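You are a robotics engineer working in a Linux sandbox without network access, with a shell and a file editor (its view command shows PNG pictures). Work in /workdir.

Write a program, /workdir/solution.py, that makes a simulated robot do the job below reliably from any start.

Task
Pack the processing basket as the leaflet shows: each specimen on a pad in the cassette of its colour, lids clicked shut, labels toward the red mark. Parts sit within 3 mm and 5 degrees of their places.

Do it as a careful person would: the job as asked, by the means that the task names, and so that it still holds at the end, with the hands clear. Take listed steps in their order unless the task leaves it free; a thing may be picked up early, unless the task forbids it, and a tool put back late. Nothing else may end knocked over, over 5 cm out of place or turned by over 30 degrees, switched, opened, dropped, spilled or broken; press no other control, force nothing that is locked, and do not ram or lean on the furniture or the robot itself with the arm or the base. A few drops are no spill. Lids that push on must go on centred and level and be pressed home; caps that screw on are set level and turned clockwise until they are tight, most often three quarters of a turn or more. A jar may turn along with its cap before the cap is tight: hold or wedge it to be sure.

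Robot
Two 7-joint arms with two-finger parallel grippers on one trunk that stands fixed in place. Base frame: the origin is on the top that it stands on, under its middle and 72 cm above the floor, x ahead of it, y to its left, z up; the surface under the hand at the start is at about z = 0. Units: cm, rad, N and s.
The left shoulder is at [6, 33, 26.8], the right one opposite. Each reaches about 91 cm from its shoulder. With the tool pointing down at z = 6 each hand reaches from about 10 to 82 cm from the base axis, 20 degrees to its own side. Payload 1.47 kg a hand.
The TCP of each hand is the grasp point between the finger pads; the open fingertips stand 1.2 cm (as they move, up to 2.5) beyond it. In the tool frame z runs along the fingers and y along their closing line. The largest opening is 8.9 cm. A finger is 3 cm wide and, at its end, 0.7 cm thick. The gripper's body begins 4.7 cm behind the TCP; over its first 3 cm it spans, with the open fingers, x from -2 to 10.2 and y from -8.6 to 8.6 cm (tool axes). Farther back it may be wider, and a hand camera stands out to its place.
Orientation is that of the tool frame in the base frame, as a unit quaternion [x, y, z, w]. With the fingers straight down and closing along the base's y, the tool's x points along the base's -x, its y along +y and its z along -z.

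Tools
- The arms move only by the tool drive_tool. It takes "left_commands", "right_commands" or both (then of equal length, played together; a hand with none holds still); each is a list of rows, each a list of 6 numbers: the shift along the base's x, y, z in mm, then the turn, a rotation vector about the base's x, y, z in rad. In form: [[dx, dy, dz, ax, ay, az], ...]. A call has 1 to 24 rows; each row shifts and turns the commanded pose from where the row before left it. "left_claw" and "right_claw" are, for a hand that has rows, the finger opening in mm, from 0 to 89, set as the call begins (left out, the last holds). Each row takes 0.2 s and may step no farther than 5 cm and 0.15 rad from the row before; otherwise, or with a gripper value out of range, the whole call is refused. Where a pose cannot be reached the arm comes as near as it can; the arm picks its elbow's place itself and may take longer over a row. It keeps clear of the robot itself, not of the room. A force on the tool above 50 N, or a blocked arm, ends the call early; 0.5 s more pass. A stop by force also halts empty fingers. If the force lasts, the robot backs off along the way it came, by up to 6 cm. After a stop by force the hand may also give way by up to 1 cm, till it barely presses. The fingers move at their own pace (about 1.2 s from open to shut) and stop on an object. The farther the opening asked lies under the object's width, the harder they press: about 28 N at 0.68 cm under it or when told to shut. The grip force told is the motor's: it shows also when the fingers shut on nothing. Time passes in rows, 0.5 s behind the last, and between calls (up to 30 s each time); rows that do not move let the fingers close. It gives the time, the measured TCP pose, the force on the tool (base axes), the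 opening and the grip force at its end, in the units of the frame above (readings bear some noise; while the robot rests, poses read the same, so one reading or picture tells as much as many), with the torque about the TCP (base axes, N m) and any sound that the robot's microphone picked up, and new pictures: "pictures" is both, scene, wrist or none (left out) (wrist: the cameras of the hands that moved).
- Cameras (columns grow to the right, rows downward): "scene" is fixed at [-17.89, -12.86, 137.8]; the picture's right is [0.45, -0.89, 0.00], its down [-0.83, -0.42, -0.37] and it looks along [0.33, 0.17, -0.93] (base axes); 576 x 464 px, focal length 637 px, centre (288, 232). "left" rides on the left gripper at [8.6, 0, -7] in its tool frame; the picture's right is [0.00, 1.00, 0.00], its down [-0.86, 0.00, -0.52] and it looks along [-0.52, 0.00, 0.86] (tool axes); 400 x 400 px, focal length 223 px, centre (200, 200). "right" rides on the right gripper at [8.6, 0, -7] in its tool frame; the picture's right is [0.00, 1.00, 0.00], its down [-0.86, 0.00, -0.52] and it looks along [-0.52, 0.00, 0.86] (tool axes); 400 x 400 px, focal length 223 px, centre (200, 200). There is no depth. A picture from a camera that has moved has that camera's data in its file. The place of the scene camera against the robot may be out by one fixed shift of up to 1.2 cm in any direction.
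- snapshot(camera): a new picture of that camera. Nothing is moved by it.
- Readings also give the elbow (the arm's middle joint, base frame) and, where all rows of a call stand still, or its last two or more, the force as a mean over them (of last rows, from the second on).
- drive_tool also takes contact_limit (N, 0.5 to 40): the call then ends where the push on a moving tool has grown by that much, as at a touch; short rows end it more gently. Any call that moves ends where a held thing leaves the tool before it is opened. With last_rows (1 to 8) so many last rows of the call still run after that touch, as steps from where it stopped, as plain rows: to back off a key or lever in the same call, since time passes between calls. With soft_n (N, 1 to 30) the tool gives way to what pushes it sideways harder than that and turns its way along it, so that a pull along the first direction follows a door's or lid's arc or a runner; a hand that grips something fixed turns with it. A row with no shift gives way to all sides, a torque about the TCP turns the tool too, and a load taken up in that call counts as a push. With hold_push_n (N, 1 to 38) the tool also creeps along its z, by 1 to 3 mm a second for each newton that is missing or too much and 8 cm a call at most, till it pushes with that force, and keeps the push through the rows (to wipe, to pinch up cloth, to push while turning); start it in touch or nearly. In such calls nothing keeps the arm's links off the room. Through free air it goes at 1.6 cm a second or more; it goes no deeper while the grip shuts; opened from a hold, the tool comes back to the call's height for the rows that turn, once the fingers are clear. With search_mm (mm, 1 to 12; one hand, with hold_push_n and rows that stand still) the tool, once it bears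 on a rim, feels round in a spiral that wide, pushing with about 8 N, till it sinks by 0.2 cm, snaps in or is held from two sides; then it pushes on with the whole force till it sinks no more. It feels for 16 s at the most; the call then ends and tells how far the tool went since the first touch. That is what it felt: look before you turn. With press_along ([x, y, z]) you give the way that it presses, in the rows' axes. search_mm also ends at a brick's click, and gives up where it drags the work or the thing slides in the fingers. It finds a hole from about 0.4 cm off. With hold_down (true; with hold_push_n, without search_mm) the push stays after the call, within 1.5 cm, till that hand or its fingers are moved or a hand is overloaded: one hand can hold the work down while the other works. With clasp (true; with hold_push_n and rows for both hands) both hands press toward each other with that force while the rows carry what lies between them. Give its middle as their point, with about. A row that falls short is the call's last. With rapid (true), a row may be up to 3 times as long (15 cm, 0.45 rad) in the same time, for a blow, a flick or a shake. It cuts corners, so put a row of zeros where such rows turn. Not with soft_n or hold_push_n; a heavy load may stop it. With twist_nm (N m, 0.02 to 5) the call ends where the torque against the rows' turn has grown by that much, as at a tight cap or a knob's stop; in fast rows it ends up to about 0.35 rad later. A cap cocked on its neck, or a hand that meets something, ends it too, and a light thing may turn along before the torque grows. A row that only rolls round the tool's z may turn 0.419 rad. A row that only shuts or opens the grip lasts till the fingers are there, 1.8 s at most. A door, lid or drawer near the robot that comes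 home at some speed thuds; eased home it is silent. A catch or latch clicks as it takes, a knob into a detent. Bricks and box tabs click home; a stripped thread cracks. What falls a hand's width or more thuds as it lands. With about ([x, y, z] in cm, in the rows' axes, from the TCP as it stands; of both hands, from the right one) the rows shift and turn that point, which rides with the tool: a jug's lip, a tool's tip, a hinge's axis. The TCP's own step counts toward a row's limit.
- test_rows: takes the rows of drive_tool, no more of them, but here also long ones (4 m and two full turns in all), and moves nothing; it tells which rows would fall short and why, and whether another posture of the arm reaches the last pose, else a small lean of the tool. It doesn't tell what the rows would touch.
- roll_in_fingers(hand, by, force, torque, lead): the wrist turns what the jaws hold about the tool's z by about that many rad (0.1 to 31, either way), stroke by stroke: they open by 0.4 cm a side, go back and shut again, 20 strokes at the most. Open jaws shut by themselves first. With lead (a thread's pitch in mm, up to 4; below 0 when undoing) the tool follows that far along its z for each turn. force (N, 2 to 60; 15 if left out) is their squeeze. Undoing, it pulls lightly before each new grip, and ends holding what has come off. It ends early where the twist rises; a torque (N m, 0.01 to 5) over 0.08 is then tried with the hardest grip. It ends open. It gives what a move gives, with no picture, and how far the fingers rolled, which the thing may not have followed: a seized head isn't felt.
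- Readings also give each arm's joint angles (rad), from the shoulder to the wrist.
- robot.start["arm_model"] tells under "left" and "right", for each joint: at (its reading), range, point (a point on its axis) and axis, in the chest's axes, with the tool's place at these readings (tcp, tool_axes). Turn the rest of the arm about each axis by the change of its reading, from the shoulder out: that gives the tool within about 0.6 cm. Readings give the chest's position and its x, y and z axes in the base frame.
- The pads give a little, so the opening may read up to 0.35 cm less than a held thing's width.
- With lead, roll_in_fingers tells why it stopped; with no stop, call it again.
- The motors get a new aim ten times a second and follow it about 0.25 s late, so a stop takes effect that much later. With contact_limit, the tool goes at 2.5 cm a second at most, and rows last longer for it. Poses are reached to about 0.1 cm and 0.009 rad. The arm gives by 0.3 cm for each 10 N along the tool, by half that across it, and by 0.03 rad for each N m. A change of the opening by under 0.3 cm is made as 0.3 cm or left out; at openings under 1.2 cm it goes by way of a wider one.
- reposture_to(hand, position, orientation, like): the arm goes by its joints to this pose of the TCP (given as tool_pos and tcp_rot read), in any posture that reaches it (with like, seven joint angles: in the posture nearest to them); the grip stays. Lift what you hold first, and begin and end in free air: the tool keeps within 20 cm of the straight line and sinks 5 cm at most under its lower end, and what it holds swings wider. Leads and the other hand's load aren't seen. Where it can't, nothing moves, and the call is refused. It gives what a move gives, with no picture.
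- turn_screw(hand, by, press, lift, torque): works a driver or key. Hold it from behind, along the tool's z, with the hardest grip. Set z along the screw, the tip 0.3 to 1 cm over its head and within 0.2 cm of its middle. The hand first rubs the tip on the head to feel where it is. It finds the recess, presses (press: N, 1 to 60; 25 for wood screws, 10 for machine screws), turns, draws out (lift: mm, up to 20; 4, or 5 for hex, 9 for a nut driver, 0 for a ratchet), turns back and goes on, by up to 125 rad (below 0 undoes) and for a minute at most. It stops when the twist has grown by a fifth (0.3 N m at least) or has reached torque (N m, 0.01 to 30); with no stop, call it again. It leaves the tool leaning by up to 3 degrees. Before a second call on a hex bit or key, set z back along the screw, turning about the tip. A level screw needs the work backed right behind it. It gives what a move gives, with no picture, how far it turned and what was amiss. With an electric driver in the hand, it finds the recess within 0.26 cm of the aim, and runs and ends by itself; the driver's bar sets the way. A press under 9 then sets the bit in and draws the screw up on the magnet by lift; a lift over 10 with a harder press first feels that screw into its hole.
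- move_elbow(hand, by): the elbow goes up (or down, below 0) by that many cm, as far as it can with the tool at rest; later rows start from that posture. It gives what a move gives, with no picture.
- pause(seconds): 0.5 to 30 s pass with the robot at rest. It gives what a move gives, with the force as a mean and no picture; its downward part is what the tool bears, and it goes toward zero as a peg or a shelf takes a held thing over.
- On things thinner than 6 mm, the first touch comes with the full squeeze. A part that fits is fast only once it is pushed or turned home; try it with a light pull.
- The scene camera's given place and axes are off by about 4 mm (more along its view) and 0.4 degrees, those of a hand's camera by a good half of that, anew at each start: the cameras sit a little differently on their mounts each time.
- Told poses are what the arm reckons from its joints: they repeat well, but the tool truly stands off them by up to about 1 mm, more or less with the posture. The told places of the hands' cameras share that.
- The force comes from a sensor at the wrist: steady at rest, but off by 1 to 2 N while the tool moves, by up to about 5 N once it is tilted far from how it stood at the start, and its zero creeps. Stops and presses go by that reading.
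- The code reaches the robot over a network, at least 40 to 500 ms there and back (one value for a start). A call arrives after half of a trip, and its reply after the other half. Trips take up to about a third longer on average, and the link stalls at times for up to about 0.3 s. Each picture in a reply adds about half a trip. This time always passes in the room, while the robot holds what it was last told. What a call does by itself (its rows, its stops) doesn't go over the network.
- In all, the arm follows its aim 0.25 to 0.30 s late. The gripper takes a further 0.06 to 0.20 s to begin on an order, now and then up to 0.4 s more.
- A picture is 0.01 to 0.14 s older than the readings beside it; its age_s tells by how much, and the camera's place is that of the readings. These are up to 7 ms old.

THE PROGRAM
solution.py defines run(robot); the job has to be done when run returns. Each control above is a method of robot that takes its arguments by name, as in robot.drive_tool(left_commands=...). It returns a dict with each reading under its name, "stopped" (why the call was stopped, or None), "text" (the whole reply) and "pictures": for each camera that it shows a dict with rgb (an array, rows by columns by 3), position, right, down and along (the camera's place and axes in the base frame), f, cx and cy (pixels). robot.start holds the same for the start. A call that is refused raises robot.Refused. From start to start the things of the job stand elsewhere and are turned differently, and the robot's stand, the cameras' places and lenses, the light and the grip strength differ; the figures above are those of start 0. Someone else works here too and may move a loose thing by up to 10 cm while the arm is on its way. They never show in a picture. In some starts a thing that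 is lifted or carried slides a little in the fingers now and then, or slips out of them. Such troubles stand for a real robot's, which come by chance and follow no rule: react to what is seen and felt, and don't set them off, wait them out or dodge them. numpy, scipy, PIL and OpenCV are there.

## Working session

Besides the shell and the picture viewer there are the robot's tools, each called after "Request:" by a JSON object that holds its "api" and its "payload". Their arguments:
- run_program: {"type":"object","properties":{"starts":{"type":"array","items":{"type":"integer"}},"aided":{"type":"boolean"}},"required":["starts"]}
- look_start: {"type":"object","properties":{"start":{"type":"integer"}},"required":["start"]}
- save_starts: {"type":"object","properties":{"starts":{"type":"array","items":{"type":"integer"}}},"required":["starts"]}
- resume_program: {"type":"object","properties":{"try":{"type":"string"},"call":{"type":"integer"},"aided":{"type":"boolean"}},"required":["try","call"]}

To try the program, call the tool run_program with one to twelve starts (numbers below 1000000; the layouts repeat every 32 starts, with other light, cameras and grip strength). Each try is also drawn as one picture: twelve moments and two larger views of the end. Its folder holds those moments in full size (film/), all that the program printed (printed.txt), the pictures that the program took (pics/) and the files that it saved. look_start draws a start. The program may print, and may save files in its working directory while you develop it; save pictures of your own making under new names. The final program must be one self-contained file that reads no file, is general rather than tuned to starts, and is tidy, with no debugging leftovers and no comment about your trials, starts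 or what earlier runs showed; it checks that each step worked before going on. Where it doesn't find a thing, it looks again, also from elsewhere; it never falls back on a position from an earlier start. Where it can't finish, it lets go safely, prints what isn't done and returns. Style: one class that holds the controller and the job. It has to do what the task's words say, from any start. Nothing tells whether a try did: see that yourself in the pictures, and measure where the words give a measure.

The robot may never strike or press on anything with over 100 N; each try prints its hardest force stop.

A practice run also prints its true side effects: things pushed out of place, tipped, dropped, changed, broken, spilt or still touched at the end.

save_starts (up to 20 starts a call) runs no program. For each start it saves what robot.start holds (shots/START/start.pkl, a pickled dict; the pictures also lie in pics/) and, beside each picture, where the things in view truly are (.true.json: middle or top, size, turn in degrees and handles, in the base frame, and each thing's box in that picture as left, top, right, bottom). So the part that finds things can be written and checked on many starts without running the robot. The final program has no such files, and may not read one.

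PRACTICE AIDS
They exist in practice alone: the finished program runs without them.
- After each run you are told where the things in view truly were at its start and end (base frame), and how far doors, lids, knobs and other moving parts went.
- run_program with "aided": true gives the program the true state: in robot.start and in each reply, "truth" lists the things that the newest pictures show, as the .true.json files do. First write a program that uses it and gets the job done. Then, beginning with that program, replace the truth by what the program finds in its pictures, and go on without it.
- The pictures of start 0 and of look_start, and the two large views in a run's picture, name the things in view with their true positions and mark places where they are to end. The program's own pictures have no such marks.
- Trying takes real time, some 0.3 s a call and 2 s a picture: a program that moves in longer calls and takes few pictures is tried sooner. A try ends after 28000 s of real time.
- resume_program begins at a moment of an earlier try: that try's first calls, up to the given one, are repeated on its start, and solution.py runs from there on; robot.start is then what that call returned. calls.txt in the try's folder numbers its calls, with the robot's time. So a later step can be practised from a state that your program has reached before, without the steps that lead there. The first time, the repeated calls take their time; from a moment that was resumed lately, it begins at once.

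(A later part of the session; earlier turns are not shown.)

Request:
{"api": "run_program", "payload": {"starts": [7,10,0,4,13,22], "aided": true}}

```text
start 7: the program ran to its end; ended at 971 s after 599 calls; force stops 0; side effects: none; picture: runs/012_start7/film.png
truly, at the start (base frame, cm): processing basket middle [23.6, 6.6, 3.9], turned -105.0 degrees; upper tier middle [42.7, 33.2, 1.7], turned -90.0 degrees; large cassette middle [32.2, 47.7, 1.3], turned -90.0 degrees; biopsy pad middle [20.9, -11.1, 1.3], turned -90.0 degrees; inked specimen middle [28.8, -27.0, 1.3], turned -90.0 degrees; large cassette middle [22.0, 28.2, 1.3], turned -90.0 degrees; biopsy pad middle [21.0, -19.1, 1.3], turned -90.0 degrees; inked specimen middle [28.7, -11.0, 1.3], turned -90.0 degrees; large cassette middle [21.9, 47.2, 1.3], turned -90.0 degrees; biopsy pad middle [21.0, -27.1, 1.3], turned -90.0 degrees; inked specimen middle [28.8, -35.0, 1.3], turned -90.0 degrees; large cassette middle [21.9, 37.7, 1.3], turned -90.0 degrees; biopsy pad middle [21.0, -35.1, 1.3], turned -90.0 degrees; inked specimen middle [28.8, -19.0, 1.3], turned -90.0 degrees; basket cover middle [32.4, 33.2, 1.8], turned -90.0 degrees; cassette lid middle [37.0, -11.0, 1.4], turned -90.0 degrees
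truly, at the end (base frame, cm): processing basket middle [19.2, 10.1, 3.9], turned -109.0 degrees; upper tier middle [42.7, 33.2, 1.7], turned -90.0 degrees; large cassette middle [20.6, 13.9, 2.7], turned -109.0 degrees; biopsy pad middle [20.9, -11.1, 1.3], turned -90.0 degrees; inked specimen middle [21.3, 13.7, 2.8], turned -109.0 degrees; large cassette middle [17.8, 6.2, 2.7], turned -109.0 degrees; biopsy pad middle [18.4, 5.9, 2.3], turned 70.0 degrees; inked specimen middle [18.6, 5.9, 2.8], turned -109.0 degrees; large cassette middle [21.9, 47.2, 1.3], turned -90.0 degrees; biopsy pad middle [21.2, 13.8, 2.3], turned 70.0 degrees; inked specimen middle [28.8, -35.0, 1.3], turned -90.0 degrees; large cassette middle [21.9, 37.7, 1.3], turned -90.0 degrees; biopsy pad middle [21.0, -35.1, 1.3], turned -90.0 degrees; inked specimen middle [28.8, -19.0, 1.3], turned -90.0 degrees; basket cover middle [32.4, 33.2, 1.8], turned -90.0 degrees; cassette lid middle [37.0, -11.0, 1.4], turned -90.0 degrees
joint 1, 5 at its end (1 is at the shoulder); short by 1.3 cm and 0.0 rad; another posture of the arm reach
  v125 detect specimen green 13 ['[-2.05 -52.72 0.90 y-89.3 t0.0]', '[11.77 -53.54 0.90 y-89.3 t0.0]', '[11.90 -64.34 0.90 y-89.3 t0.0]']
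  v125 inspect False False (0/18)
  v126 detect specimen green 13 ['[33.69 -79.27 0.90 y-89.3 t0.0]']
  v126 inspect False False (8/26)
  v127 detect specimen green 13 ['[26.97 -53.95 0.90 y-89.3 t0.0]', '[27.11 -64.95 0.90 y-89.3 t0.0]']
  v127 inspect False False (0/17)
  v128 detect specimen green 30 []
  v129 detect specimen green 30 []
SETBACK #524 no specimen was found
  v130 detect specimen green 30 ['[33.97 -52.50 0.90 y-89.3 t0.0]', '[34.03 -57.10 0.90 y-89.3 t0.0]']
  v131 detect specimen green 13 ['[33.78 -53.50 0.90 y-89.3 t0.0]']
  v131 inspect False False (9/26)
  v132 detect specimen green 13 ['[33.79 -53.70 0.90 y-89.3 t0.0]']
  v132 inspect False False (8/26)
  v133 detect specimen green 30 ['[33.32 -52.32 0.90 y-89.3 t0.0]', '[-1.29 -51.95 0.90 y-89.3 t0.0]']
  v134 detect specimen green 13 ['[33.94 -53.51 0.90 y-89.3 t0.0]']
  v134 inspect False False (9/26)
  #543 test right hand would fall short: row 1 (row 1: joint 1, 5 at its end (1 is at the shoulder); short by 1.3 cm and 0.0 rad; another posture of the arm reach
  v135 detect specimen green 13 ['[-2.28 -52.77 0.90 y-89.3 t0.0]', '[8.73 -53.43 0.90 y-89.3 t0.0]', '[8.86 -63.43 0.90 y-89.3 t0.0]']
  v135 inspect False False (0/17)
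  v136 detect specimen green 30 []
  v137 detect specimen green 30 []
  v138 detect specimen green 30 []
  v139 detect specimen green 30 []
  v140 detect specimen green 30 []
  v141 detect specimen green 30 ['[33.53 -53.02 0.90 y-89.3 t0.0]', '[2.53 -52.81 0.90 y-89.3 t0.0]', '[33.58 -72.42 0.90 y-89.3 t0.0]', '[16.94 -53.43 0.90 y-89.3 t0.0]']
  v142 detect specimen green 13 ['[33.74 -53.62 0.90 y-89.3 t0.0]']
  v142 inspect False False (9/26)
  v143 detect specimen green 13 ['[-2.07 -52.87 0.90 y-89.3 t0.0]', '[12.74 -53.48 0.90 y-89.3 t0.0]', '[12.87 -64.28 0.90 y-89.3 t0.0]']
  v143 inspect False False (0/17)
  v144 detect specimen green 13 ['[33.66 -79.22 0.90 y-89.3 t0.0]']
  v144 inspect False False (8/26)
  v145 detect specimen green 13 ['[26.94 -53.90 0.90 y-89.3 t0.0]', '[27.08 -64.70 0.90 y-89.3 t0.0]']
  v145 inspect False False (0/17)
  v146 detect specimen green 30 []
  v147 detect specimen green 30 []
SETBACK #598 no specimen was found
Not finished: no specimen was found
calls 599 views 148 real 1729

start 10: the program ran to its end; ended at 602 s after 461 calls; force stops 0; side effects: cs cassette2 is still touched; picture: runs/012_start10/film.png
truly, at the start (base frame, cm): processing basket middle [29.3, 0.5, 3.9], turned 133.0 degrees; upper tier middle [43.6, 23.3, 1.7], turned -91.0 degrees; large cassette middle [33.4, 38.0, 1.3], turned -91.0 degrees; biopsy pad middle [21.2, -18.1, 1.3], turned -90.0 degrees; inked specimen middle [29.0, -34.1, 1.3], turned -90.0 degrees; large cassette middle [22.9, 18.7, 1.3], turned -91.0 degrees; biopsy pad middle [21.2, -26.1, 1.3], turned -90.0 degrees; inked specimen middle [29.0, -18.1, 1.3], turned -90.0 degrees; large cassette middle [23.1, 37.7, 1.3], turned -91.0 degrees; biopsy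 pad middle [21.2, -34.1, 1.3], turned -90.0 degrees; inked specimen middle [28.9, -42.1, 1.3], turned -90.0 degrees; large cassette middle [23.0, 28.2, 1.3], turned -91.0 degrees; biopsy pad middle [21.1, -42.1, 1.3], turned -90.0 degrees; inked specimen middle [29.0, -26.1, 1.3], turned -90.0 degrees; basket cover middle [33.3, 23.5, 1.8], turned -91.0 degrees; cassette lid middle [37.3, -18.1, 1.4], turned -90.0 degrees
truly, at the end (base frame, cm): processing basket middle [29.3, 0.5, 3.9], turned 133.0 degrees; upper tier middle [29.8, -0.4, 8.7], turned 133.0 degrees; biopsy pad middle [21.2, -18.1, 1.3], turned -90.0 degrees; large cassette middle [31.7, -36.8, 27.8], turned -98.0 degrees; inked specimen middle [28.9, -42.1, 1.3], turned -90.0 degrees; large cassette middle [23.0, 28.2, 1.3], turned -91.0 degrees; biopsy pad middle [21.1, -42.1, 1.3], turned -90.0 degrees; inked specimen middle [29.0, -26.1, 1.3], turned -90.0 degrees; basket cover middle [33.3, 23.5, 1.8], turned -91.0 degrees; cassette lid middle [37.3, -18.1, 1.4], turned -90.0 degrees; cassette lid middle [26.0, 3.1, 3.5], turned -47.0 degrees; cassette lid middle [37.3, -34.1, 1.4], turned -90.0 degrees; cassette lid middle [31.6, -3.0, 3.5], turned -47.0 degrees; specimen tray middle [29.5, -30.1, 0.6], turned -90.0 degrees; cassette tray middle [33.3, 28.0, 0.5], turned -91.0 degrees
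]  stopped in row 15 (right hand): TOUCH 
  lower True [0.06 0.07 0.69]
  v84 basket True [29.22 0.42 0.04 y132.8 t0.0] err [-0.08 -0.08 -0.01] yaw -0.2 tilt 0 (132/132)
  v84 seat [-0.01 -0.02 0.70 y-0.4 t0.2] err [-0.07  0.02  0.08] yaw -0.6 tilt 0 (60/60)
SETBACK #413 the cassette does not sit in its place
  v85 inspect [32.00 -2.61 5.06 y132.4 t1.0] err [-0.09 -0.    0.11] yaw -0.6 tilt 0 (31/50)
  v86 both [31.98 -2.61 5.12 y132.5 t0.7] err [-0.11 -0.01  0.17] yaw -0.5 tilt 0 (100/100)
  #421 drive right t 549.3 [32.03, -2.57, 8.04] F [0.2, 0.3, 0.0] w 5.2 25.4 q [ 0.8  0.   0.   2.5  0.   0.6 -3. ]   
  v87 hold [0.01 0.02 2.97 y-89.9 t0.3] err [-0.04 -0.    0.11] yaw -0.1 tilt 0 (50/50)
  v87 basket True [29.23 0.38 0.15 y132.6 t0.5] err [-0.09 -0.09  0.1 ] yaw -0.4 tilt 0 (211/211)
  v88 hold [0.01 0.00 2.94 y-89.9 t0.3] err [-0.07 -0.02  0.12] yaw -0.2 tilt 1 (50/50)
  v88 entry basket [-0.03 0.01 0.01 y-0.0 t0.2] err [-0.08 -0.11  0.11] yaw -0.4 tilt 0 (106/106)
  #431 drive right t 560.4 [32.0, -2.56, 8.04] F [0.8, -0.1, 0.2] w 5.2 25.2 q [ 0.8  0.   0.   2.5 -0.   0.6 -3. ]  stopped in row 15 (right hand): TOUCH 
  lower True [0.01 0.02 0.62]
  v89 basket True [29.19 0.40 0.04 y132.6 t0.0] err [-0.11 -0.1  -0.01] yaw -0.4 tilt 0 (132/132)
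  v89 seat [-0.03 -0.04 0.69 y1.1 t0.1] err [-0.08 -0.01  0.08] yaw -0.3 tilt 1 (60/60)
SETBACK #437 the cassette does not sit in its place
  v90 inspect [32.04 -2.62 5.09 y133.7 t0.5] err [-0.07 -0.02  0.14] yaw -0.3 tilt 1 (30/50)
  v91 both [32.04 -2.60 5.05 y133.7 t0.3] err [-0.06  0.    0.1 ] yaw -0.3 tilt 1 (100/100)
  #445 drive right t 573.3 [32.07, -2.6, 7.96] F [0.3, -0.1, -0.1] w 5.2 24.8 q [ 0.8  0.   0.1  2.5 -0.   0.6 -3. ]   
  v92 hold [0.06 0.00 2.88 y-90.2 t0.5] err [-0.01  0.01  0.06] yaw -0.1 tilt 0 (50/50)
  v92 basket False [29.19 0.40 0.04 y132.6 t0.0] err [-0.11 -0.1  -0.01] yaw -0.4 tilt 0 (19/106)
  v93 basket False [29.19 0.40 0.04 y132.6 t0.0] err [-0.11 -0.1  -0.01] yaw -0.4 tilt 0 (11/29)
  v94 basket False [29.19 0.40 0.04 y132.6 t0.0] err [-0.11 -0.1  -0.01] yaw -0.4 tilt 0 (3/31)
  v95 basket False [29.19 0.40 0.04 y132.6 t0.0] err [-0.11 -0.1  -0.01] yaw -0.4 tilt 0 (0/31)
  v96 basket False [29.19 0.40 0.04 y132.6 t0.0] err [-0.11 -0.1  -0.01] yaw -0.4 tilt 0 (0/0)
  v97 basket False [29.19 0.40 0.04 y132.6 t0.0] err [-0.11 -0.1  -0.01] yaw -0.4 tilt 0 (43/205)
SETBACK #460 the basket is lost from sight
Not finished: the basket is lost from sight
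calls 461 views 98 real 1303

start 0: the program ran to its end; ended at 633 s after 455 calls; force stops 2, the hardest at 84 N; side effects: cs slice2 is still touched; picture: runs/012_start0/film.png
truly, at the start (base frame, cm): processing basket middle [27.5, 13.2, 3.9], turned -102.0 degrees; upper tier middle [43.1, 37.8, 1.7], turned -91.0 degrees; large cassette middle [32.9, 52.4, 1.3], turned -91.0 degrees; biopsy pad middle [20.7, -3.9, 1.3], turned -91.0 degrees; inked specimen middle [28.2, -20.0, 1.3], turned -91.0 degrees; large cassette middle [22.3, 33.1, 1.3], turned -91.0 degrees; biopsy pad middle [20.5, -11.9, 1.3], turned -91.0 degrees; inked specimen middle [28.5, -4.0, 1.3], turned -91.0 degrees; large cassette middle [24.4, 53.0, 1.3], turned -168.0 degrees; biopsy pad middle [20.4, -19.9, 1.3], turned -91.0 degrees; inked specimen middle [28.1, -28.0, 1.3], turned -91.0 degrees; large cassette middle [22.5, 42.6, 1.3], turned -91.0 degrees; biopsy pad middle [20.3, -27.9, 1.3], turned -91.0 degrees; inked specimen middle [28.3, -12.0, 1.3], turned -91.0 degrees; basket cover middle [32.8, 37.9, 1.8], turned -91.0 degrees; cassette lid middle [36.8, -4.1, 1.4], turned -91.0 degrees
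truly, at the end (base frame, cm): processing basket middle [27.5, 13.2, 3.9], turned -102.0 degrees; upper tier middle [27.6, 13.2, 5.2], turned -102.0 degrees; biopsy pad middle [27.4, 9.1, 4.8], turned 77.0 degrees; inked specimen middle [28.0, -28.0, 3.0], turned -91.0 degrees; large cassette middle [26.7, 9.2, 5.2], turned -102.0 degrees; inked specimen middle [28.3, -12.0, 1.3], turned -91.0 degrees; basket cover middle [32.8, 37.9, 1.8], turned -91.0 degrees; cassette lid middle [36.8, -4.1, 1.4], turned -91.0 degrees; cassette lid middle [36.5, -20.1, 1.4], turned -91.0 degrees; specimen tray middle [28.8, -16.0, 0.6], turned -91.0 degrees; towel middle [14.1, -59.3, 0.1], its own corners [[-6.1, -43.1, 0.1], [-6.9, -73.2, 0.2], [33.4, -74.7, 0.1], [34.2, -44.6, 0.1]], 100% lying open
_tcp_rot: [0.009, 0.999, 0.005, -0.043]
left_force: [0.8, -0.1, -0.3]
left_moment: [0.01, 0.13, 0.02]
left_width: 3.8
left_finger_force: 11.3
left_joi
SETBACK #451 the left hand was stopped on its way
  #452 drive left t 629.8 [28.29, -28.01, 5.3] F [0.7, 0.1, -0.1] w 3.8 11.1 q [ 1.1  0.8  0.1  1.3 -0.   1.  -2. ]   t: 629.8
left_tool_pos: [28.29, -28.01, 5.3]
left_tcp_rot: [0.009, 0.999, 0.005, -0.043]
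left_force: [0.7, 0.1, -0.1]
left_moment: [-0.02, 0.12, 0.0]
left_width: 3.8
left_finger_force: 11.1
left_joint
SETBACK #452 the left hand was stopped on its way
  #453 drive left t 630.7 [28.29, -28.01, 5.29] F [0.8, 0.0, -0.4] w 3.8 10.9 q [ 1.1  0.8  0.1  1.3 -0.   1.  -2. ]   t: 630.7
left_tool_pos: [28.29, -28.01, 5.29]
left_tcp_rot: [0.009, 0.999, 0.005, -0.043]
left_force: [0.8, 0.0, -0.4]
left_moment: [-0.02, 0.13, 0.02]
left_width: 3.8
left_finger_force: 10.9
left_joi
SETBACK #453 the left hand was stopped on its way
  #454 drive left t 631.6 [28.29, -28.01, 5.3] F [0.9, 0.0, -0.1] w 3.8 10.9 q [ 1.1  0.8  0.1  1.3 -0.   1.  -2. ]   t: 631.6
left_tool_pos: [28.29, -28.01, 5.3]
left_tcp_rot: [0.009, 0.999, 0.005, -0.043]
left_force: [0.9, 0.0, -0.1]
left_moment: [-0.01, 0.14, 0.02]
left_width: 3.8
left_finger_force: 10.9
left_join
SETBACK #454 the left hand was stopped on its way
Not finished: the left hand was stopped on its way
  #455 drive left t 632.6 [28.3, -28.01, 5.3] F [1.0, 0.1, -0.4] w 3.8 11.2 q [ 1.1  0.8  0.1  1.3 -0.   1.  -2. ]   t: 632.6
left_tool_pos: [28.3, -28.01, 5.3]
left_tcp_rot: [0.009, 0.999, 0.005, -0.043]
left_force: [1.0, 0.1, -0.4]
left_moment: [-0.03, 0.15, 0.02]
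left_width: 3.8
left_finger_force: 11.2
left_joint
Traceback (most recent call last):
  File "solution.py", line 1034, in run
    try: d.run()
         ~~~~~^^
  File "solution.py", line 964, in run
    self.park(hand)
    ~~~~~~~~~^^^^^^
  File "solution.py", line 324, in park
    self.travel(hand, self.outward(hand, 26, 0.15 if hand == 'left' else -0.15, 30))
    ~~~~~~~~~~~^^^^^^^^^^^^^^^^^^^^^^^^^^^^^^^^^^^^^^^^^^^^^^^^^^^^^^^^^^^^^^^^^^^^^
  File "solution.py", line 316, in travel
    self.rise(hand)
    ~~~~~~~~~^^^^^^
  File "solution.py", line 311, in rise
    self.move(hand, at_height(self.aim[hand], TRAVEL_Z))
    ~~~~~~~~~^^^^^^^^^^^^^^^^^^^^^^^^^^^^^^^^^^^^^^^^^^^
  File "solution.py", line 276, in move
    raise Setback(f'the {hand} hand was stopped on its way')
<run_path>.Setback: the left hand was stopped on its way

calls 455 views 93 real 1353

start 4: the program ran to its end; ended at 459 s after 315 calls; force stops 0; side effects: none; picture: runs/012_start4/film.png
truly, at the start (base frame, cm): processing basket middle [19.1, -3.0, 3.9], turned 71.0 degrees; upper tier middle [44.7, 24.1, 1.7], turned -92.0 degrees; large cassette middle [34.7, 38.8, 1.3], turned -92.0 degrees; biopsy pad middle [21.4, -20.5, 1.3], turned -92.0 degrees; inked specimen middle [28.6, -36.8, 1.3], turned -92.0 degrees; large cassette middle [23.9, 19.6, 1.3], turned -92.0 degrees; biopsy pad middle [21.1, -28.5, 1.3], turned -92.0 degrees; inked specimen middle [29.2, -20.8, 1.3], turned -92.0 degrees; large cassette middle [24.4, 38.6, 1.3], turned -92.0 degrees; biopsy pad middle [20.8, -36.5, 1.3], turned -92.0 degrees; inked specimen middle [28.2, -44.8, 1.3], turned -92.0 degrees; large cassette middle [24.9, 32.0, 1.3], turned -91.0 degrees; biopsy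 pad middle [20.5, -44.5, 1.3], turned -92.0 degrees; inked specimen middle [28.9, -28.8, 1.3], turned -92.0 degrees; basket cover middle [34.5, 24.3, 1.8], turned -92.0 degrees; cassette lid middle [37.5, -21.1, 1.4], turned -92.0 degrees
truly, at the end (base frame, cm): processing basket middle [19.1, -3.0, 3.9], turned 71.0 degrees; upper tier middle [44.7, 24.1, 1.7], turned -92.0 degrees; large cassette middle [17.9, -6.9, 2.7], turned 72.0 degrees; biopsy pad middle [21.4, -20.5, 1.3], turned -92.0 degrees; inked specimen middle [28.6, -36.8, 1.3], turned -92.0 degrees; large cassette middle [21.8, 10.3, 2.6], turned -168.0 degrees; biopsy pad middle [21.1, -28.5, 1.3], turned -92.0 degrees; inked specimen middle [29.2, -20.8, 1.3], turned -92.0 degrees; large cassette middle [24.4, 38.6, 1.3], turned -92.0 degrees; biopsy pad middle [20.8, -36.5, 1.3], turned -92.0 degrees; inked specimen middle [28.2, -44.8, 1.3], turned -92.0 degrees; large cassette middle [24.9, 32.0, 1.3], turned -91.0 degrees; biopsy pad middle [20.5, -44.5, 1.3], turned -92.0 degrees; inked specimen middle [28.9, -28.8, 1.3], turned -92.0 degrees; basket cover middle [34.5, 24.3, 1.8], turned -92.0 degrees; cassette lid middle [37.5, -21.1, 1.4], turned -92.0 degrees
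7 9.97 0.40 y12.0 t0.0]']
  v71 detect cassette green 13 ['[21.63 10.39 0.40 y6.0 t0.0]']
  v71 inspect False False (8/50)
  v72 detect cassette green 30 ['[21.47 10.91 0.40 y6.0 t0.0]']
  v73 detect cassette green 13 ['[21.71 10.53 0.40 y6.0 t0.0]']
  v73 inspect False False (9/50)
SETBACK #226 no cassette was found
  v74 detect cassette green 30 ['[20.71 10.68 0.40 y-72.0 t0.0]']
  v75 detect cassette green 13 []
  v75 inspect False False (0/50)
  v76 detect cassette green 30 ['[20.98 10.60 0.40 y-60.0 t0.0]']
  v77 detect cassette green 13 []
  v77 inspect False False (9/50)
  v78 detect cassette green 30 ['[20.93 9.14 0.40 y-84.0 t0.0]']
  v79 detect cassette green 13 []
  v79 inspect False False (5/50)
  v80 detect cassette green 30 ['[21.18 10.32 0.40 y12.0 t0.0]']
  v81 detect cassette green 13 ['[21.56 10.56 0.40 y6.0 t0.0]']
  v81 inspect False False (7/50)
  v82 detect cassette green 30 []
  v83 detect cassette green 30 []
  v84 detect cassette green 30 []
  v85 detect cassette green 30 []
  v86 detect cassette green 30 ['[21.50 9.83 0.40 y12.0 t0.0]']
  v87 detect cassette green 13 ['[21.44 10.43 0.40 y6.0 t0.0]']
  v87 inspect False False (8/50)
  v88 detect cassette green 30 ['[21.45 10.96 0.40 y6.0 t0.0]']
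  v89 detect cassette green 13 ['[21.65 10.56 0.40 y-0.0 t0.0]']
  v89 inspect False False (9/50)
SETBACK #270 no cassette was found
  v90 detect cassette green 30 ['[20.59 10.60 0.40 y-72.0 t0.0]']
  v91 detect cassette green 13 []
  v91 inspect False False (2/50)
  v92 detect cassette green 30 ['[20.93 10.47 0.40 y-60.0 t0.0]']
  v93 detect cassette green 13 []
  v93 inspect False False (4/50)
  v94 detect cassette green 30 ['[21.06 9.15 0.40 y-84.0 t0.0]']
  v95 detect cassette green 13 []
  v95 inspect False False (6/50)
  v96 detect cassette green 30 ['[20.98 10.26 0.40 y12.0 t0.0]']
  v97 detect cassette green 13 ['[21.56 10.53 0.40 y6.0 t0.0]']
  v97 inspect False False (7/50)
  v98 detect cassette green 30 []
  v99 detect cassette green 30 []
  v100 detect cassette green 30 []
  v101 detect cassette green 30 []
  v102 detect cassette green 30 ['[21.49 9.83 0.40 y12.0 t0.0]']
  v103 detect cassette green 13 ['[21.43 10.42 0.40 y6.0 t0.0]']
  v103 inspect False False (8/50)
  v104 detect cassette green 30 ['[21.45 10.93 0.40 y6.0 t0.0]']
  v105 detect cassette green 13 ['[21.69 10.56 0.40 y6.0 t0.0]']
  v105 inspect False False (10/50)
SETBACK #314 no cassette was found
Not finished: no cassette was found
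calls 315 views 106 real 833

start 13: the program ran to its end; ended at 873 s after 612 calls; force stops 0; side effects: none; picture: runs/012_start13/film.png
truly, at the start (base frame, cm): processing basket middle [28.5, 6.8, 3.9], turned 177.0 degrees; upper tier middle [41.4, 30.0, 1.7], turned -79.0 degrees; large cassette middle [28.4, 42.3, 1.3], turned -79.0 degrees; biopsy pad middle [25.6, -14.3, 1.3], turned -83.0 degrees; inked specimen middle [35.4, -29.2, 1.3], turned -83.0 degrees; large cassette middle [21.6, 22.6, 1.3], turned -96.0 degrees; biopsy pad middle [26.7, -22.2, 1.3], turned -83.0 degrees; inked specimen middle [33.3, -13.3, 1.3], turned -83.0 degrees; large cassette middle [18.4, 39.9, 1.3], turned -79.0 degrees; biopsy pad middle [27.7, -30.2, 1.3], turned -83.0 degrees; inked specimen middle [36.5, -37.1, 1.3], turned -83.0 degrees; large cassette middle [20.2, 30.5, 1.3], turned -79.0 degrees; biopsy pad middle [28.7, -38.1, 1.3], turned -83.0 degrees; inked specimen middle [34.4, -21.2, 1.3], turned -83.0 degrees; basket cover middle [31.2, 28.1, 1.8], turned -79.0 degrees; cassette lid middle [41.6, -12.2, 1.4], turned -83.0 degrees
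truly, at the end (base frame, cm): processing basket middle [28.5, 6.8, 3.9], turned 177.0 degrees; upper tier middle [28.5, 6.8, 5.2], turned 178.0 degrees; basket cover middle [28.5, 6.9, 7.9], turned 178.0 degrees; cassette tray middle [30.3, 32.5, 0.5], turned -79.0 degrees; specimen tray middle [35.4, -25.1, 0.6], turned -83.0 degrees; towel middle [27.2, -70.1, 0.1], its own corners [[4.9, -57.0, 0.1], [8.5, -86.9, 0.2], [48.6, -82.6, 0.1], [44.9, -52.7, 0.1]], 100% lying open
06  -4.73] yaw -81.6 tilt 0 (60/60)
  v110 both [42.57 -20.07 1.04 y-84.6 t0.3] err [  9.97 -26.07  -4.76] yaw -81.6 tilt 0 (120/120)
  #560 drive left t 797.6 [42.58, -20.07, 3.69] F [-0.8, 0.0, 1.7] w 5.21 26.5 q [ 0.9  0.8  0.1  1.4 -0.1  0.9 -2.1]   
  v111 hold [0.05 -0.03 2.59 y90.1 t0.2] err [-8.11  5.35  5.56] yaw 0.7 tilt 0 (60/60)
  v111 basket True [28.53 6.82 0.02 y177.3 t0.3] err [ 0.03 -0.   -0.03] yaw 0.3 tilt 0 (87/94)
  v112 hold [0.02 -0.03 2.60 y89.9 t0.2] err [-8.24  0.4   1.31] yaw 0.6 tilt 0 (60/60)
  v112 entry basket [0.02 -0.01 0.00 y0.0 t0.0] err [ 0.01  0.01 -0.02] yaw 0.3 tilt 0 (66/66)
  #570 drive left t 811.5 [24.37, 6.26, 8.51] F [-1.1, 0.0, 1.7] w 5.21 26.8 q [ 0.9 -0.2  0.1  2.7  0.   0.6 -0.7]  stopped in row 8 (left hand): TOUCH 
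  lower True [ 0.02 -0.03  0.09]
  v113 basket True [28.51 6.79 -0.00 y177.3 t0.2] err [ 0.01 -0.02 -0.05] yaw 0.3 tilt 0 (87/94)
  v113 seat [-0.02 0.00 0.14 y-0.3 t0.6] err [-8.28  0.35  0.03] yaw -0.9 tilt 0 (60/60)
  #580 drive left t 825.0 [24.29, 6.27, 8.89] F [-1.4, 0.1, 2.0] w 0.0 22.2 q [ 0.9 -0.2  0.1  2.7  0.   0.6 -0.7]  stopped in row 6 (left hand): TOUCH 
  #581 drive left t 827.0 [24.39, 6.25, 8.83] F [-2.8, 3.0, 12.8] w 0.0 21.9 q [ 0.9 -0.2  0.1  2.7  0.   0.6 -0.7]   
  #582 drive left t 828.9 [24.45, 6.23, 8.67] F [-4.5, 7.7, 25.0] w 0.0 21.9 q [ 0.9 -0.2  0.1  2.7  0.   0.6 -0.7] snap  
== cover None #583 t=830.0 real=1764
  v114 detect cover None 30 ['[31.28 28.09 0.43 y-79.3 t0.6]']
  v115 inspect [31.26 28.08 0.53 y-79.2 t0.2] err [ 0.05 -0.02  0.13] yaw -0.2 tilt 0 (199/199)
  v116 both [31.26 28.07 0.51 y-79.2 t0.2] err [ 0.06 -0.04  0.11] yaw -0.2 tilt 0 (349/349)
  #595 drive left t 848.0 [31.31, 28.09, 3.96] F [-1.0, 0.1, 1.4] w 1.4 20.9 q [ 0.2 -0.3 -0.   3.  -0.   0.4 -1.2]   
  v117 hold [0.06 0.09 3.51 y-179.9 t0.2] err [-0.06 -0.04  0.05] yaw -0.4 tilt 0 (123/123)
  v117 basket True [28.48 6.83 -0.03 y177.4 t0.5] err [ 0.01  0.03 -0.08] yaw 0.4 tilt 0 (114/120)
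  v118 hold [0.03 0.00 3.48 y179.9 t0.2] err [ 0.03 -0.    0.13] yaw -0.4 tilt 1 (121/121)
  v118 entry basket [0.00 0.00 0.00 y0.0 t0.0] err [ 0.01  0.03 -0.08] yaw 0.4 tilt 0 (0/0)
  #605 drive left t 863.0 [28.62, 6.85, 10.21] F [-1.4, -0.3, 0.3] w 1.4 20.8 q [ 0.7 -0.2  0.1  2.7  0.1  0.7 -2.4]  stopped in row 12 (left hand): TOUCH 
  lower True [0.01 0.01 0.16]
  v119 seat [0.00 -0.02 0.04 y0.2 t0.6] err [ 0.03 -0.04  0.1 ] yaw -0.4 tilt 0 (158/158)
The basket is packed.
calls 612 views 120 real 1853

start 22: the program ran to its end; ended at 897 s after 665 calls; force stops 0; side effects: none; picture: runs/012_start22/film.png
truly, at the start (base frame, cm): processing basket middle [18.9, -8.9, 3.9], turned -129.0 degrees; upper tier middle [46.1, 11.2, 1.7], turned -97.0 degrees; large cassette middle [37.6, 26.9, 1.3], turned -97.0 degrees; biopsy pad middle [19.2, -27.0, 1.3], turned -101.0 degrees; inked specimen middle [23.9, -44.1, 1.3], turned -101.0 degrees; large cassette middle [25.0, 8.8, 1.3], turned -97.0 degrees; biopsy pad middle [17.7, -34.8, 1.3], turned -101.0 degrees; inked specimen middle [26.9, -28.4, 1.3], turned -101.0 degrees; large cassette middle [27.3, 27.6, 1.3], turned -97.0 degrees; biopsy pad middle [16.2, -42.7, 1.3], turned -101.0 degrees; inked specimen middle [22.4, -52.0, 1.3], turned -101.0 degrees; large cassette middle [26.1, 18.2, 1.3], turned -97.0 degrees; biopsy pad middle [14.7, -50.5, 1.3], turned -101.0 degrees; inked specimen middle [25.4, -36.3, 1.3], turned -101.0 degrees; basket cover middle [35.9, 12.4, 1.8], turned -97.0 degrees; cassette lid middle [35.0, -30.0, 1.4], turned -101.0 degrees
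truly, at the end (base frame, cm): processing basket middle [26.2, -10.1, 3.9], turned -130.0 degrees; upper tier middle [26.2, -10.1, 5.2], turned -129.0 degrees; biopsy pad middle [17.7, -34.8, 1.3], turned -101.0 degrees; large cassette middle [28.8, -7.0, 5.2], turned -129.0 degrees; inked specimen middle [22.4, -52.0, 1.3], turned -101.0 degrees; large cassette middle [23.6, -13.4, 5.2], turned -130.0 degrees; biopsy pad middle [29.4, -7.4, 4.8], turned 51.0 degrees; inked specimen middle [25.4, -36.3, 1.3], turned -101.0 degrees; basket cover middle [35.9, 12.4, 1.8], turned -97.0 degrees; cassette lid middle [33.5, -37.8, 1.4], turned -101.0 degrees; cassette lid middle [32.0, -45.7, 1.4], turned -101.0 degrees; specimen tray middle [25.1, -40.3, 0.6], turned -101.0 degrees; cassette tray middle [36.3, 16.9, 0.5], turned -97.0 degrees; basket leaflet middle [61.0, -17.2, 13.3], turned -95.0 degrees
etect pad teal 30 ['[17.87 -34.54 1.10 y-99.4 t0.0]']
  #503 REFUSED reposture_to it found no way there; nothing moved
  #504 REFUSED reposture_to it found no way there; nothing moved
  #509 REFUSED reposture_to it found no way there; nothing moved
  #518 REFUSED reposture_to it found no way there; nothing moved
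  #519 REFUSED reposture_to it found no way there; nothing moved
  #528 REFUSED reposture_to it found no way there; nothing moved
SETBACK #528 no hand reaches the pad
  v93 detect pad teal 30 ['[17.73 -34.51 1.10 y-99.4 t0.0]']
  #536 REFUSED reposture_to it found no way there; nothing moved
  #537 REFUSED reposture_to it found no way there; nothing moved
  #542 REFUSED reposture_to it found no way there; nothing moved
  #551 REFUSED reposture_to it found no way there; nothing moved
  #552 REFUSED reposture_to it found no way there; nothing moved
  #561 REFUSED reposture_to it found no way there; nothing moved
SETBACK #561 no hand reaches the pad
  v94 detect pad teal 30 ['[17.94 -34.55 1.10 y-99.4 t0.0]']
  #569 REFUSED reposture_to it found no way there; nothing moved
  #570 REFUSED reposture_to it found no way there; nothing moved
  #575 REFUSED reposture_to it found no way there; nothing moved
  #584 REFUSED reposture_to it found no way there; nothing moved
  #585 REFUSED reposture_to it found no way there; nothing moved
  #594 REFUSED reposture_to it found no way there; nothing moved
SETBACK #594 no hand reaches the pad
  v95 detect pad teal 30 ['[17.87 -34.51 1.10 y-99.4 t0.0]']
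  #602 REFUSED reposture_to it found no way there; nothing moved
  #603 REFUSED reposture_to it found no way there; nothing moved
  #608 REFUSED reposture_to it found no way there; nothing moved
  #617 REFUSED reposture_to it found no way there; nothing moved
  #618 REFUSED reposture_to it found no way there; nothing moved
  #627 REFUSED reposture_to it found no way there; nothing moved
SETBACK #627 no hand reaches the pad
  v96 detect pad teal 30 ['[17.85 -34.51 1.10 y-99.4 t0.0]']
  #635 REFUSED reposture_to it found no way there; nothing moved
  #636 REFUSED reposture_to it found no way there; nothing moved
  #641 REFUSED reposture_to it found no way there; nothing moved
  #650 REFUSED reposture_to it found no way there; nothing moved
  #651 REFUSED reposture_to it found no way there; nothing moved
  #660 REFUSED reposture_to it found no way there; nothing moved
SETBACK #660 no hand reaches the pad
Not finished: no hand reaches the pad
calls 665 views 97 real 1779
```

```bash
cd /workdir; grep -v -E '^(left|right)_|^chest' runs/012_start0/printed.txt | grep -n -E '==|SETB|stopped|REFUS|test|lower|seat|snap' | grep -v TOUCH | cut -c1-330 | head -90
```

```text
12:== cassette yellow #23 t=41.9 real=75
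23:  lower True [ 0.02 -0.05  0.1 ]
25:  v15 seat [0.06 0.02 0.10 y-0.2 t0.5] err [-0.05  0.02  0.06] yaw 0.6 tilt 0 (60/60)
26:== cassette green #53 t=85.6 real=164
28:  #57 repos right t 94.0 [31.84, 23.67, 20.95] F [2.3, -1.2, 1.7] w 8.87 0.0 q [ 1.2  0.6  0.   1.2 -0.1  1.4  1.4]  stopped (right hand): the force on the tool passed its limit at 84 N (the readings are from after the stop) 
29:SETBACK #57 the right hand was stopped on its way
31:  #62 repos right t 102.0 [32.32, 24.19, 19.22] F [0.1, -0.3, 0.2] w 8.87 0.1 q [ 1.2  0.6  0.   1.3 -0.1  1.2  1.1]  stopped (right hand): the force on the tool passed its limit at 68 N (the readings are from after the stop) 
32:SETBACK #62 the right hand was stopped on its way
35:  #71 REFUSED reposture_to it found no way there; nothing moved
44:  lower True [-0.02  0.07  0.08]
46:  v24 seat [-0.02 -0.06 0.09 y-0.0 t1.7] err [ 0.03 -0.01  0.1 ] yaw -0.6 tilt 0 (60/60)
47:== pad teal #95 t=140.9 real=271
49:  #99 REFUSED reposture_to it found no way there; nothing moved
58:  lower True [ 0.04 -0.03  0.04]
60:  v30 seat [0.06 -0.21 0.61 y0.9 t2.7] err [-0.33 -0.01  0.6 ] yaw -0.5 tilt 0 (22/29)
61:== pad teal #124 t=178.4 real=359
70:  lower True [ 0.01 -0.02  0.01]
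72:  v35 seat [0.08 0.02 -0.02 y-0.1 t0.1] err [-0.02 -0.01 -0.05] yaw 0.5 tilt 0 (22/22)
73:== specimen yellow #149 t=207.9 real=426
85:  lower True [-0.01 -0.01  0.04]
87:  v43 seat [-0.01 -0.17 0.03 y0.0 t0.1] err [-0.07 -0.01  0.03] yaw 0.5 tilt 0 (26/26)
88:== specimen green #181 t=248.6 real=505
98:  lower True [-0.01 -0.04  0.03]
100:  v49 seat [-0.00 -0.11 0.03 y0.0 t0.0] err [ 0.03 -0.04  0.04] yaw 0.5 tilt 0 (26/26)
101:== lid None #209 t=284.1 real=577
111:  lower True [ 0.03  0.05 -0.01]
113:  v55 seat [-0.05 -0.04 0.10 y0.0 t0.5] err [-7.81 21.21  2.2 ] yaw -11.7 tilt 0 (60/60)
116:  #244 drive right t 331.5 [29.09, 17.16, 6.16] F [-5.6, -11.4, 25.7] w 0.0 21.9 q [ 1.1  0.5  0.1  1.9 -0.   0.8 -1.8] snap  
117:== lid None #245 t=332.6 real=680
126:  lower True [ 0.04  0.02 -0.02]
128:  v60 seat [-0.03 0.02 0.06 y0.1 t0.9] err [-9.52 13.27  2.17] yaw -11.8 tilt 0 (60/60)
130:  #276 drive right t 371.1 [27.27, 9.2, 6.21] F [-3.3, -4.4, 13.3] w 0.0 22.3 q [ 0.9  0.3  0.2  2.2 -0.1  0.6 -1.8] snap  
131:== tier None #277 t=372.2 real=768
141:  lower True [ 0.01 -0.05  0.03]
142:  v66 seat [0.05 0.03 0.03 y0.2 t0.2] err [ 0.05 -0.01  0.14] yaw -0.3 tilt 0 (208/208)
143:== cassette blue #308 t=414.8 real=865
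153:  lower True [-0.   -0.03  0.1 ]
155:  v72 seat [0.04 0.02 0.11 y0.0 t1.2] err [-0.03  0.    0.1 ] yaw 0.4 tilt 0 (60/60)
156:== cassette orange #335 t=450.6 real=947
158:  #343 test left hand would fall short: row 1 (row 1: joint 5 at its end (1 is at the shoulder); short by 0.9 cm and 0.0 rad; another posture of the arm reaches t
162:  #364 REFUSED reposture_to it found no way there; nothing moved
168:  lower True [-0.02 -0.02  0.08]
170:  v78 seat [0.04 0.08 0.10 y0.1 t1.4] err [0.05 0.04 0.16] yaw 0.6 tilt 0 (60/60)
171:== pad teal #378 t=526.2 real=1110
180:  lower True [0.01 0.03 0.04]
182:  v83 seat [-0.05 -0.01 -0.04 y-0.2 t0.6] err [0.01 0.04 0.01] yaw 0.1 tilt 0 (34/34)
183:== pad teal #408 t=572.7 real=1218
192:  lower True [0.06 0.03 0.06]
194:  v88 seat [0.02 -0.21 0.48 y-0.6 t2.1] err [-0.24  0.01  0.49] yaw -0.3 tilt 0 (23/34)
195:== specimen blue #433 t=605.6 real=1299
202:SETBACK #449 the left hand was stopped on its way
204:SETBACK #450 the left hand was stopped on its way
206:SETBACK #451 the left hand was stopped on its way
208:SETBACK #452 the left hand was stopped on its way
210:SETBACK #453 the left hand was stopped on its way
212:SETBACK #454 the left hand was stopped on its way
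213:Not finished: the left hand was stopped on its way
223:    self.travel(hand, self.outward(hand, 26, 0.15 if hand == 'left' else -0.15, 30))
232:    raise Setback(f'the {hand} hand was stopped on its way')
233:<run_path>.Setback: the left hand was stopped on its way
```

```bash
cd /workdir; grep -v -E '^(left|right)_|^chest' runs/012_start0/printed.txt | sed -n '1,60p;195,203p' | cut -c1-250; sed -n '50,75p' runs/012_start0/calls.txt | tr '\n' ';'; ls runs/012_start0/film
```

```text
  v0 detect basket None 30 ['[27.41 13.23 -0.26 y78.0 t0.4]']
  v1 basket True [27.34 13.28 -0.16 y77.5 t0.1] err [-0.16  0.09 -0.21] yaw -0.5 tilt 0 (208/208)
  v2 basket True [27.48 13.05 -0.18 y77.5 t0.2] err [-0.02 -0.16 -0.23] yaw -0.5 tilt 0 (207/207)
  v3 basket True [27.69 13.20 -0.18 y77.5 t0.1] err [ 0.2  -0.01 -0.23] yaw -0.5 tilt 0 (206/206)
  v4 basket True [27.57 13.41 -0.17 y77.5 t0.1] err [ 0.07  0.22 -0.22] yaw -0.5 tilt 0 (207/207)
  mount right True [-0.17 -0.02 -0.22] [-1.01  0.88  1.1 ] [27.52 13.23 0.00 y77.4 t0.0] err [ 0.02  0.03 -0.05] yaw -0.6 tilt 0
  v5 basket True [27.60 13.22 -0.22 y-102.3 t0.1] err [ 0.11  0.02 -0.27] yaw -0.3 tilt 0 (218/218)
  v6 basket True [27.53 13.37 -0.18 y-102.3 t0.2] err [ 0.03  0.18 -0.23] yaw -0.3 tilt 0 (208/208)
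  v7 basket True [27.37 13.23 -0.20 y-102.3 t0.1] err [-0.14  0.03 -0.25] yaw -0.3 tilt 0 (218/218)
  v8 basket True [27.45 13.15 -0.19 y-102.3 t0.2] err [-0.05 -0.07 -0.24] yaw -0.3 tilt 0 (208/208)
  mount left True [ 0.04 -0.03 -0.25] [-1.81 -0.6  -0.51] [27.49 13.24 0.00 y-102.3 t0.0] err [-0.01  0.04 -0.05] yaw -0.3 tilt 0
== cassette yellow #23 t=41.9 real=75
  v9 detect cassette yellow 30 ['[33.20 52.29 0.40 y84.0 t0.0]']
  v10 inspect [32.95 52.42 0.49 y-90.9 t0.0] err [0.05 0.02 0.04] yaw 0.1 tilt 0 (50/50)
  v11 inspect [32.92 52.44 0.51 y-90.8 t0.3] err [0.02 0.04 0.06] yaw 0.2 tilt 0 (22/50)
  v12 both [32.92 52.43 0.52 y-90.9 t0.2] err [0.02 0.03 0.07] yaw 0.1 tilt 0 (100/100)
  #37 drive left t 61.5 [32.91, 52.46, 3.33] F [0.0, 0.1, 0.2] w 5.21 27.1 q [-0.7 -0.   0.   2.7 -0.   0.4  2.5]   
  v13 hold [-0.06 -0.00 2.84 y89.8 t0.1] err [ 0.03 -0.04  0.09] yaw 0.5 tilt 0 (40/40)
  v13 basket True [27.52 13.23 -0.02 y-102.3 t0.0] err [ 0.02  0.03 -0.07] yaw -0.3 tilt 0 (211/211)
  v14 hold [-0.04 0.02 2.84 y89.8 t0.1] err [0.03 0.01 0.13] yaw 0.5 tilt 0 (40/40)
  v14 entry basket [-0.01 -0.02 -0.01 y0.0 t0.0] err [ 0.    0.04 -0.08] yaw -0.3 tilt 0 (79/80)
  #47 drive left t 80.2 [28.36, 17.17, 4.73] F [0.0, 0.2, 0.4] w 5.21 27.5 q [ 0.6 -0.3 -0.   2.9 -0.   0.5 -2.7]  stopped in row 19 (left hand): TOUCH 
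  lower True [ 0.02 -0.05  0.1 ]
  v15 basket True [27.48 13.27 0.01 y-102.3 t0.1] err [-0.02  0.06 -0.04] yaw -0.3 tilt 0 (130/130)
  v15 seat [0.06 0.02 0.10 y-0.2 t0.5] err [-0.05  0.02  0.06] yaw 0.6 tilt 0 (60/60)
== cassette green #53 t=85.6 real=164
  v16 detect cassette green 30 ['[22.88 33.04 0.40 y84.0 t0.0]']
  #57 repos right t 94.0 [31.84, 23.67, 20.95] F [2.3, -1.2, 1.7] w 8.87 0.0 q [ 1.2  0.6  0.   1.2 -0.1  1.4  1.4]  stopped (right hand): the force on the tool passed its limit at 84 N (the readings are from after the stop) 
SETBACK #57 the right hand was stopped on its way
  v17 detect cassette green 30 ['[22.73 33.04 0.40 y84.0 t0.0]']
  #62 repos right t 102.0 [32.32, 24.19, 19.22] F [0.1, -0.3, 0.2] w 8.87 0.1 q [ 1.2  0.6  0.   1.3 -0.1  1.2  1.1]  stopped (right hand): the force on the tool passed its limit at 68 N (the readings are from after the stop) 
SETBACK #62 the right hand was stopped on its way
  v18 detect cassette green 30 ['[22.76 33.06 0.40 y84.0 t0.0]']
  v19 inspect [22.34 33.12 0.52 y-91.1 t0.6] err [0.04 0.02 0.07] yaw -0.1 tilt 0 (50/50)
  #71 REFUSED reposture_to it found no way there; nothing moved
  v20 inspect [22.33 33.13 0.52 y-91.2 t0.3] err [0.04 0.04 0.07] yaw -0.2 tilt 0 (34/50)
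  v21 both [22.31 33.12 0.46 y-91.2 t0.1] err [0.01 0.02 0.01] yaw -0.2 tilt 0 (100/100)
  #79 drive right t 120.9 [22.33, 33.1, 3.32] F [-0.3, -0.2, 0.5] w 5.21 27.2 q [ 1.3  1.   0.   1.1 -0.   1.   1.4]   
  v22 hold [-0.01 -0.01 2.84 y-90.0 t0.5] err [0.06 0.01 0.12] yaw -0.2 tilt 0 (50/50)
  v22 basket True [27.52 13.23 0.05 y-102.5 t0.1] err [ 0.01  0.03 -0.  ] yaw -0.5 tilt 0 (177/177)
  v23 hold [0.02 0.01 2.80 y-90.0 t0.5] err [0.04 0.   0.04] yaw -0.5 tilt 0 (50/50)
  v23 entry basket [0.00 0.04 0.03 y-0.0 t0.2] err [0.05 0.01 0.03] yaw -0.6 tilt 0 (54/54)
  #89 drive right t 135.0 [26.56, 9.31, 4.73] F [-0.2, 0.0, 0.2] w 5.21 27.2 q [ 1.1  0.3 -0.   2.2 -0.   0.6  1.3]  stopped in row 20 (right hand): TOUCH 
  lower True [-0.02  0.07  0.08]
  v24 basket True [27.55 13.24 0.05 y-102.5 t0.2] err [ 0.05  0.05 -0.  ] yaw -0.5 tilt 0 (95/95)
  v24 seat [-0.02 -0.06 0.09 y-0.0 t1.7] err [ 0.03 -0.01  0.1 ] yaw -0.6 tilt 0 (60/60)
== pad teal #95 t=140.9 real=271
  v25 detect pad teal 30 ['[20.27 -27.75 1.10 y84.0 t0.0]', '[20.31 -19.71 1.10 y84.0 t0.0]', '[20.77 -3.87 1.10 y84.0 t0.0]', '[20.75 -11.71 1.10 y84.0 t0.0]']
  #99 REFUSED reposture_to it found no way there; nothing moved
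  v26 inspect [20.25 -27.85 1.07 y89.0 t1.0] err [-0.05  0.05 -0.03] yaw 0.0 tilt 0 (44/44)
  v27 both [20.25 -27.84 1.02 y89.1 t0.2] err [-0.05  0.06 -0.08] yaw 0.1 tilt 0 (87/88)
  #108 drive left t 157.7 [20.22, -27.83, 3.59] F [0.3, 0.0, 0.7] w 4.41 15.7 q [ 1.3  0.8  0.   1.5 -0.   0.9  1.3]   
  v28 hold [0.05 0.02 2.57 y90.1 t0.7] err [-0.06  0.04 -0.06] yaw 0.3 tilt 0 (27/28)
  v28 basket True [27.49 13.23 0.02 y-102.3 t0.0] err [-0.01  0.03 -0.03] yaw -0.3 tilt 0 (155/155)
  v29 hold [-0.02 -0.01 2.61 y89.9 t0.1] err [-0.01  0.04 -0.08] yaw -0.3 tilt 1 (28/28)
  v29 entry basket [-0.00 0.03 0.02 y0.1 t0.2] err [ 0.02  0.04 -0.  ] yaw -0.2 tilt 0 (56/60)
  #118 drive left t 172.9 [29.03, 17.02, 5.9] F [0.2, -0.4, 0.2] w 4.41 15.4 q [ 0.6 -0.3  0.   2.9  0.   0.5 -2.8]  stopped in row 9 (left hand): TOUCH 
  lower True [ 0.04 -0.03  0.04]
  v30 basket True [27.49 13.21 0.01 y-102.2 t0.1] err [-0.02  0.   -0.04] yaw -0.2 tilt 0 (95/95)
  v30 seat [0.06 -0.21 0.61 y0.9 t2.7] err [-0.33 -0.01  0.6 ] yaw -0.5 tilt 0 (22/29)
== specimen blue #433 t=605.6 real=1299
  v89 detect specimen blue 30 []
  v90 detect specimen blue 30 ['[28.13 -28.07 0.90 y-91.0 t0.0]']
  v91 inspect [28.11 -27.97 0.94 y-90.9 t3.1] err [ 0.03  0.03 -0.01] yaw 0.1 tilt 0 (26/26)
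  v92 both [28.07 -27.97 0.90 y-90.9 t5.1] err [ 0.    0.02 -0.05] yaw 0.1 tilt 0 (52/52)
  #447 drive left t 624.7 [28.31, -27.97, 3.54] F [0.3, -0.3, 0.1] w 3.8 10.8 q [ 1.1  0.9  0.1  1.3 -0.   1.  -2. ]   
  #449 drive left t 627.0 [28.29, -28.01, 5.29] F [0.8, 0.0, -0.2] w 3.8 10.7 q [ 1.1  0.8  0.1  1.3 -0.   1.  -2. ]   t: 627.0
SETBACK #449 the left hand was stopped on its way
  #450 drive left t 627.9 [28.29, -28.01, 5.3] F [1.0, 0.1, -0.2] w 3.8 11.7 q [ 1.1  0.8  0.1  1.3 -0.   1.  -2. ]   t: 627.9
50 84.2 s drive_tool;51 84.3 s test_rows;52 85.6 s drive_tool;53 85.7 s snapshot;54 89.8 s reposture_to;55 90.0 s snapshot;56 91.5 s reposture_to;57 94.0 s reposture_to;58 96.7 s reposture_to;59 98.0 s reposture_to;60 98.2 s snapshot;61 99.6 s reposture_to;62 102.0 s reposture_to;63 104.6 s reposture_to;64 105.8 s reposture_to;65 106.0 s snapshot;66 107.4 s reposture_to;67 110.2 s reposture_to;68 110.3 s test_rows;69 111.9 s drive_tool;70 112.0 s snapshot;71 113.5 s reposture_to;72 113.6 s test_rows;73 113.7 s snapshot;74 115.5 s drive_tool;75 115.6 s snapshot;00_0s.png
01_28s.png
02_71s.png
03_97s.png
04_121s.png
05_153s.png
06_212s.png
07_263s.png
08_328s.png
09_408s.png
10_563s.png
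11_633s.png
```

View /workdir/runs/012_start0/film.png

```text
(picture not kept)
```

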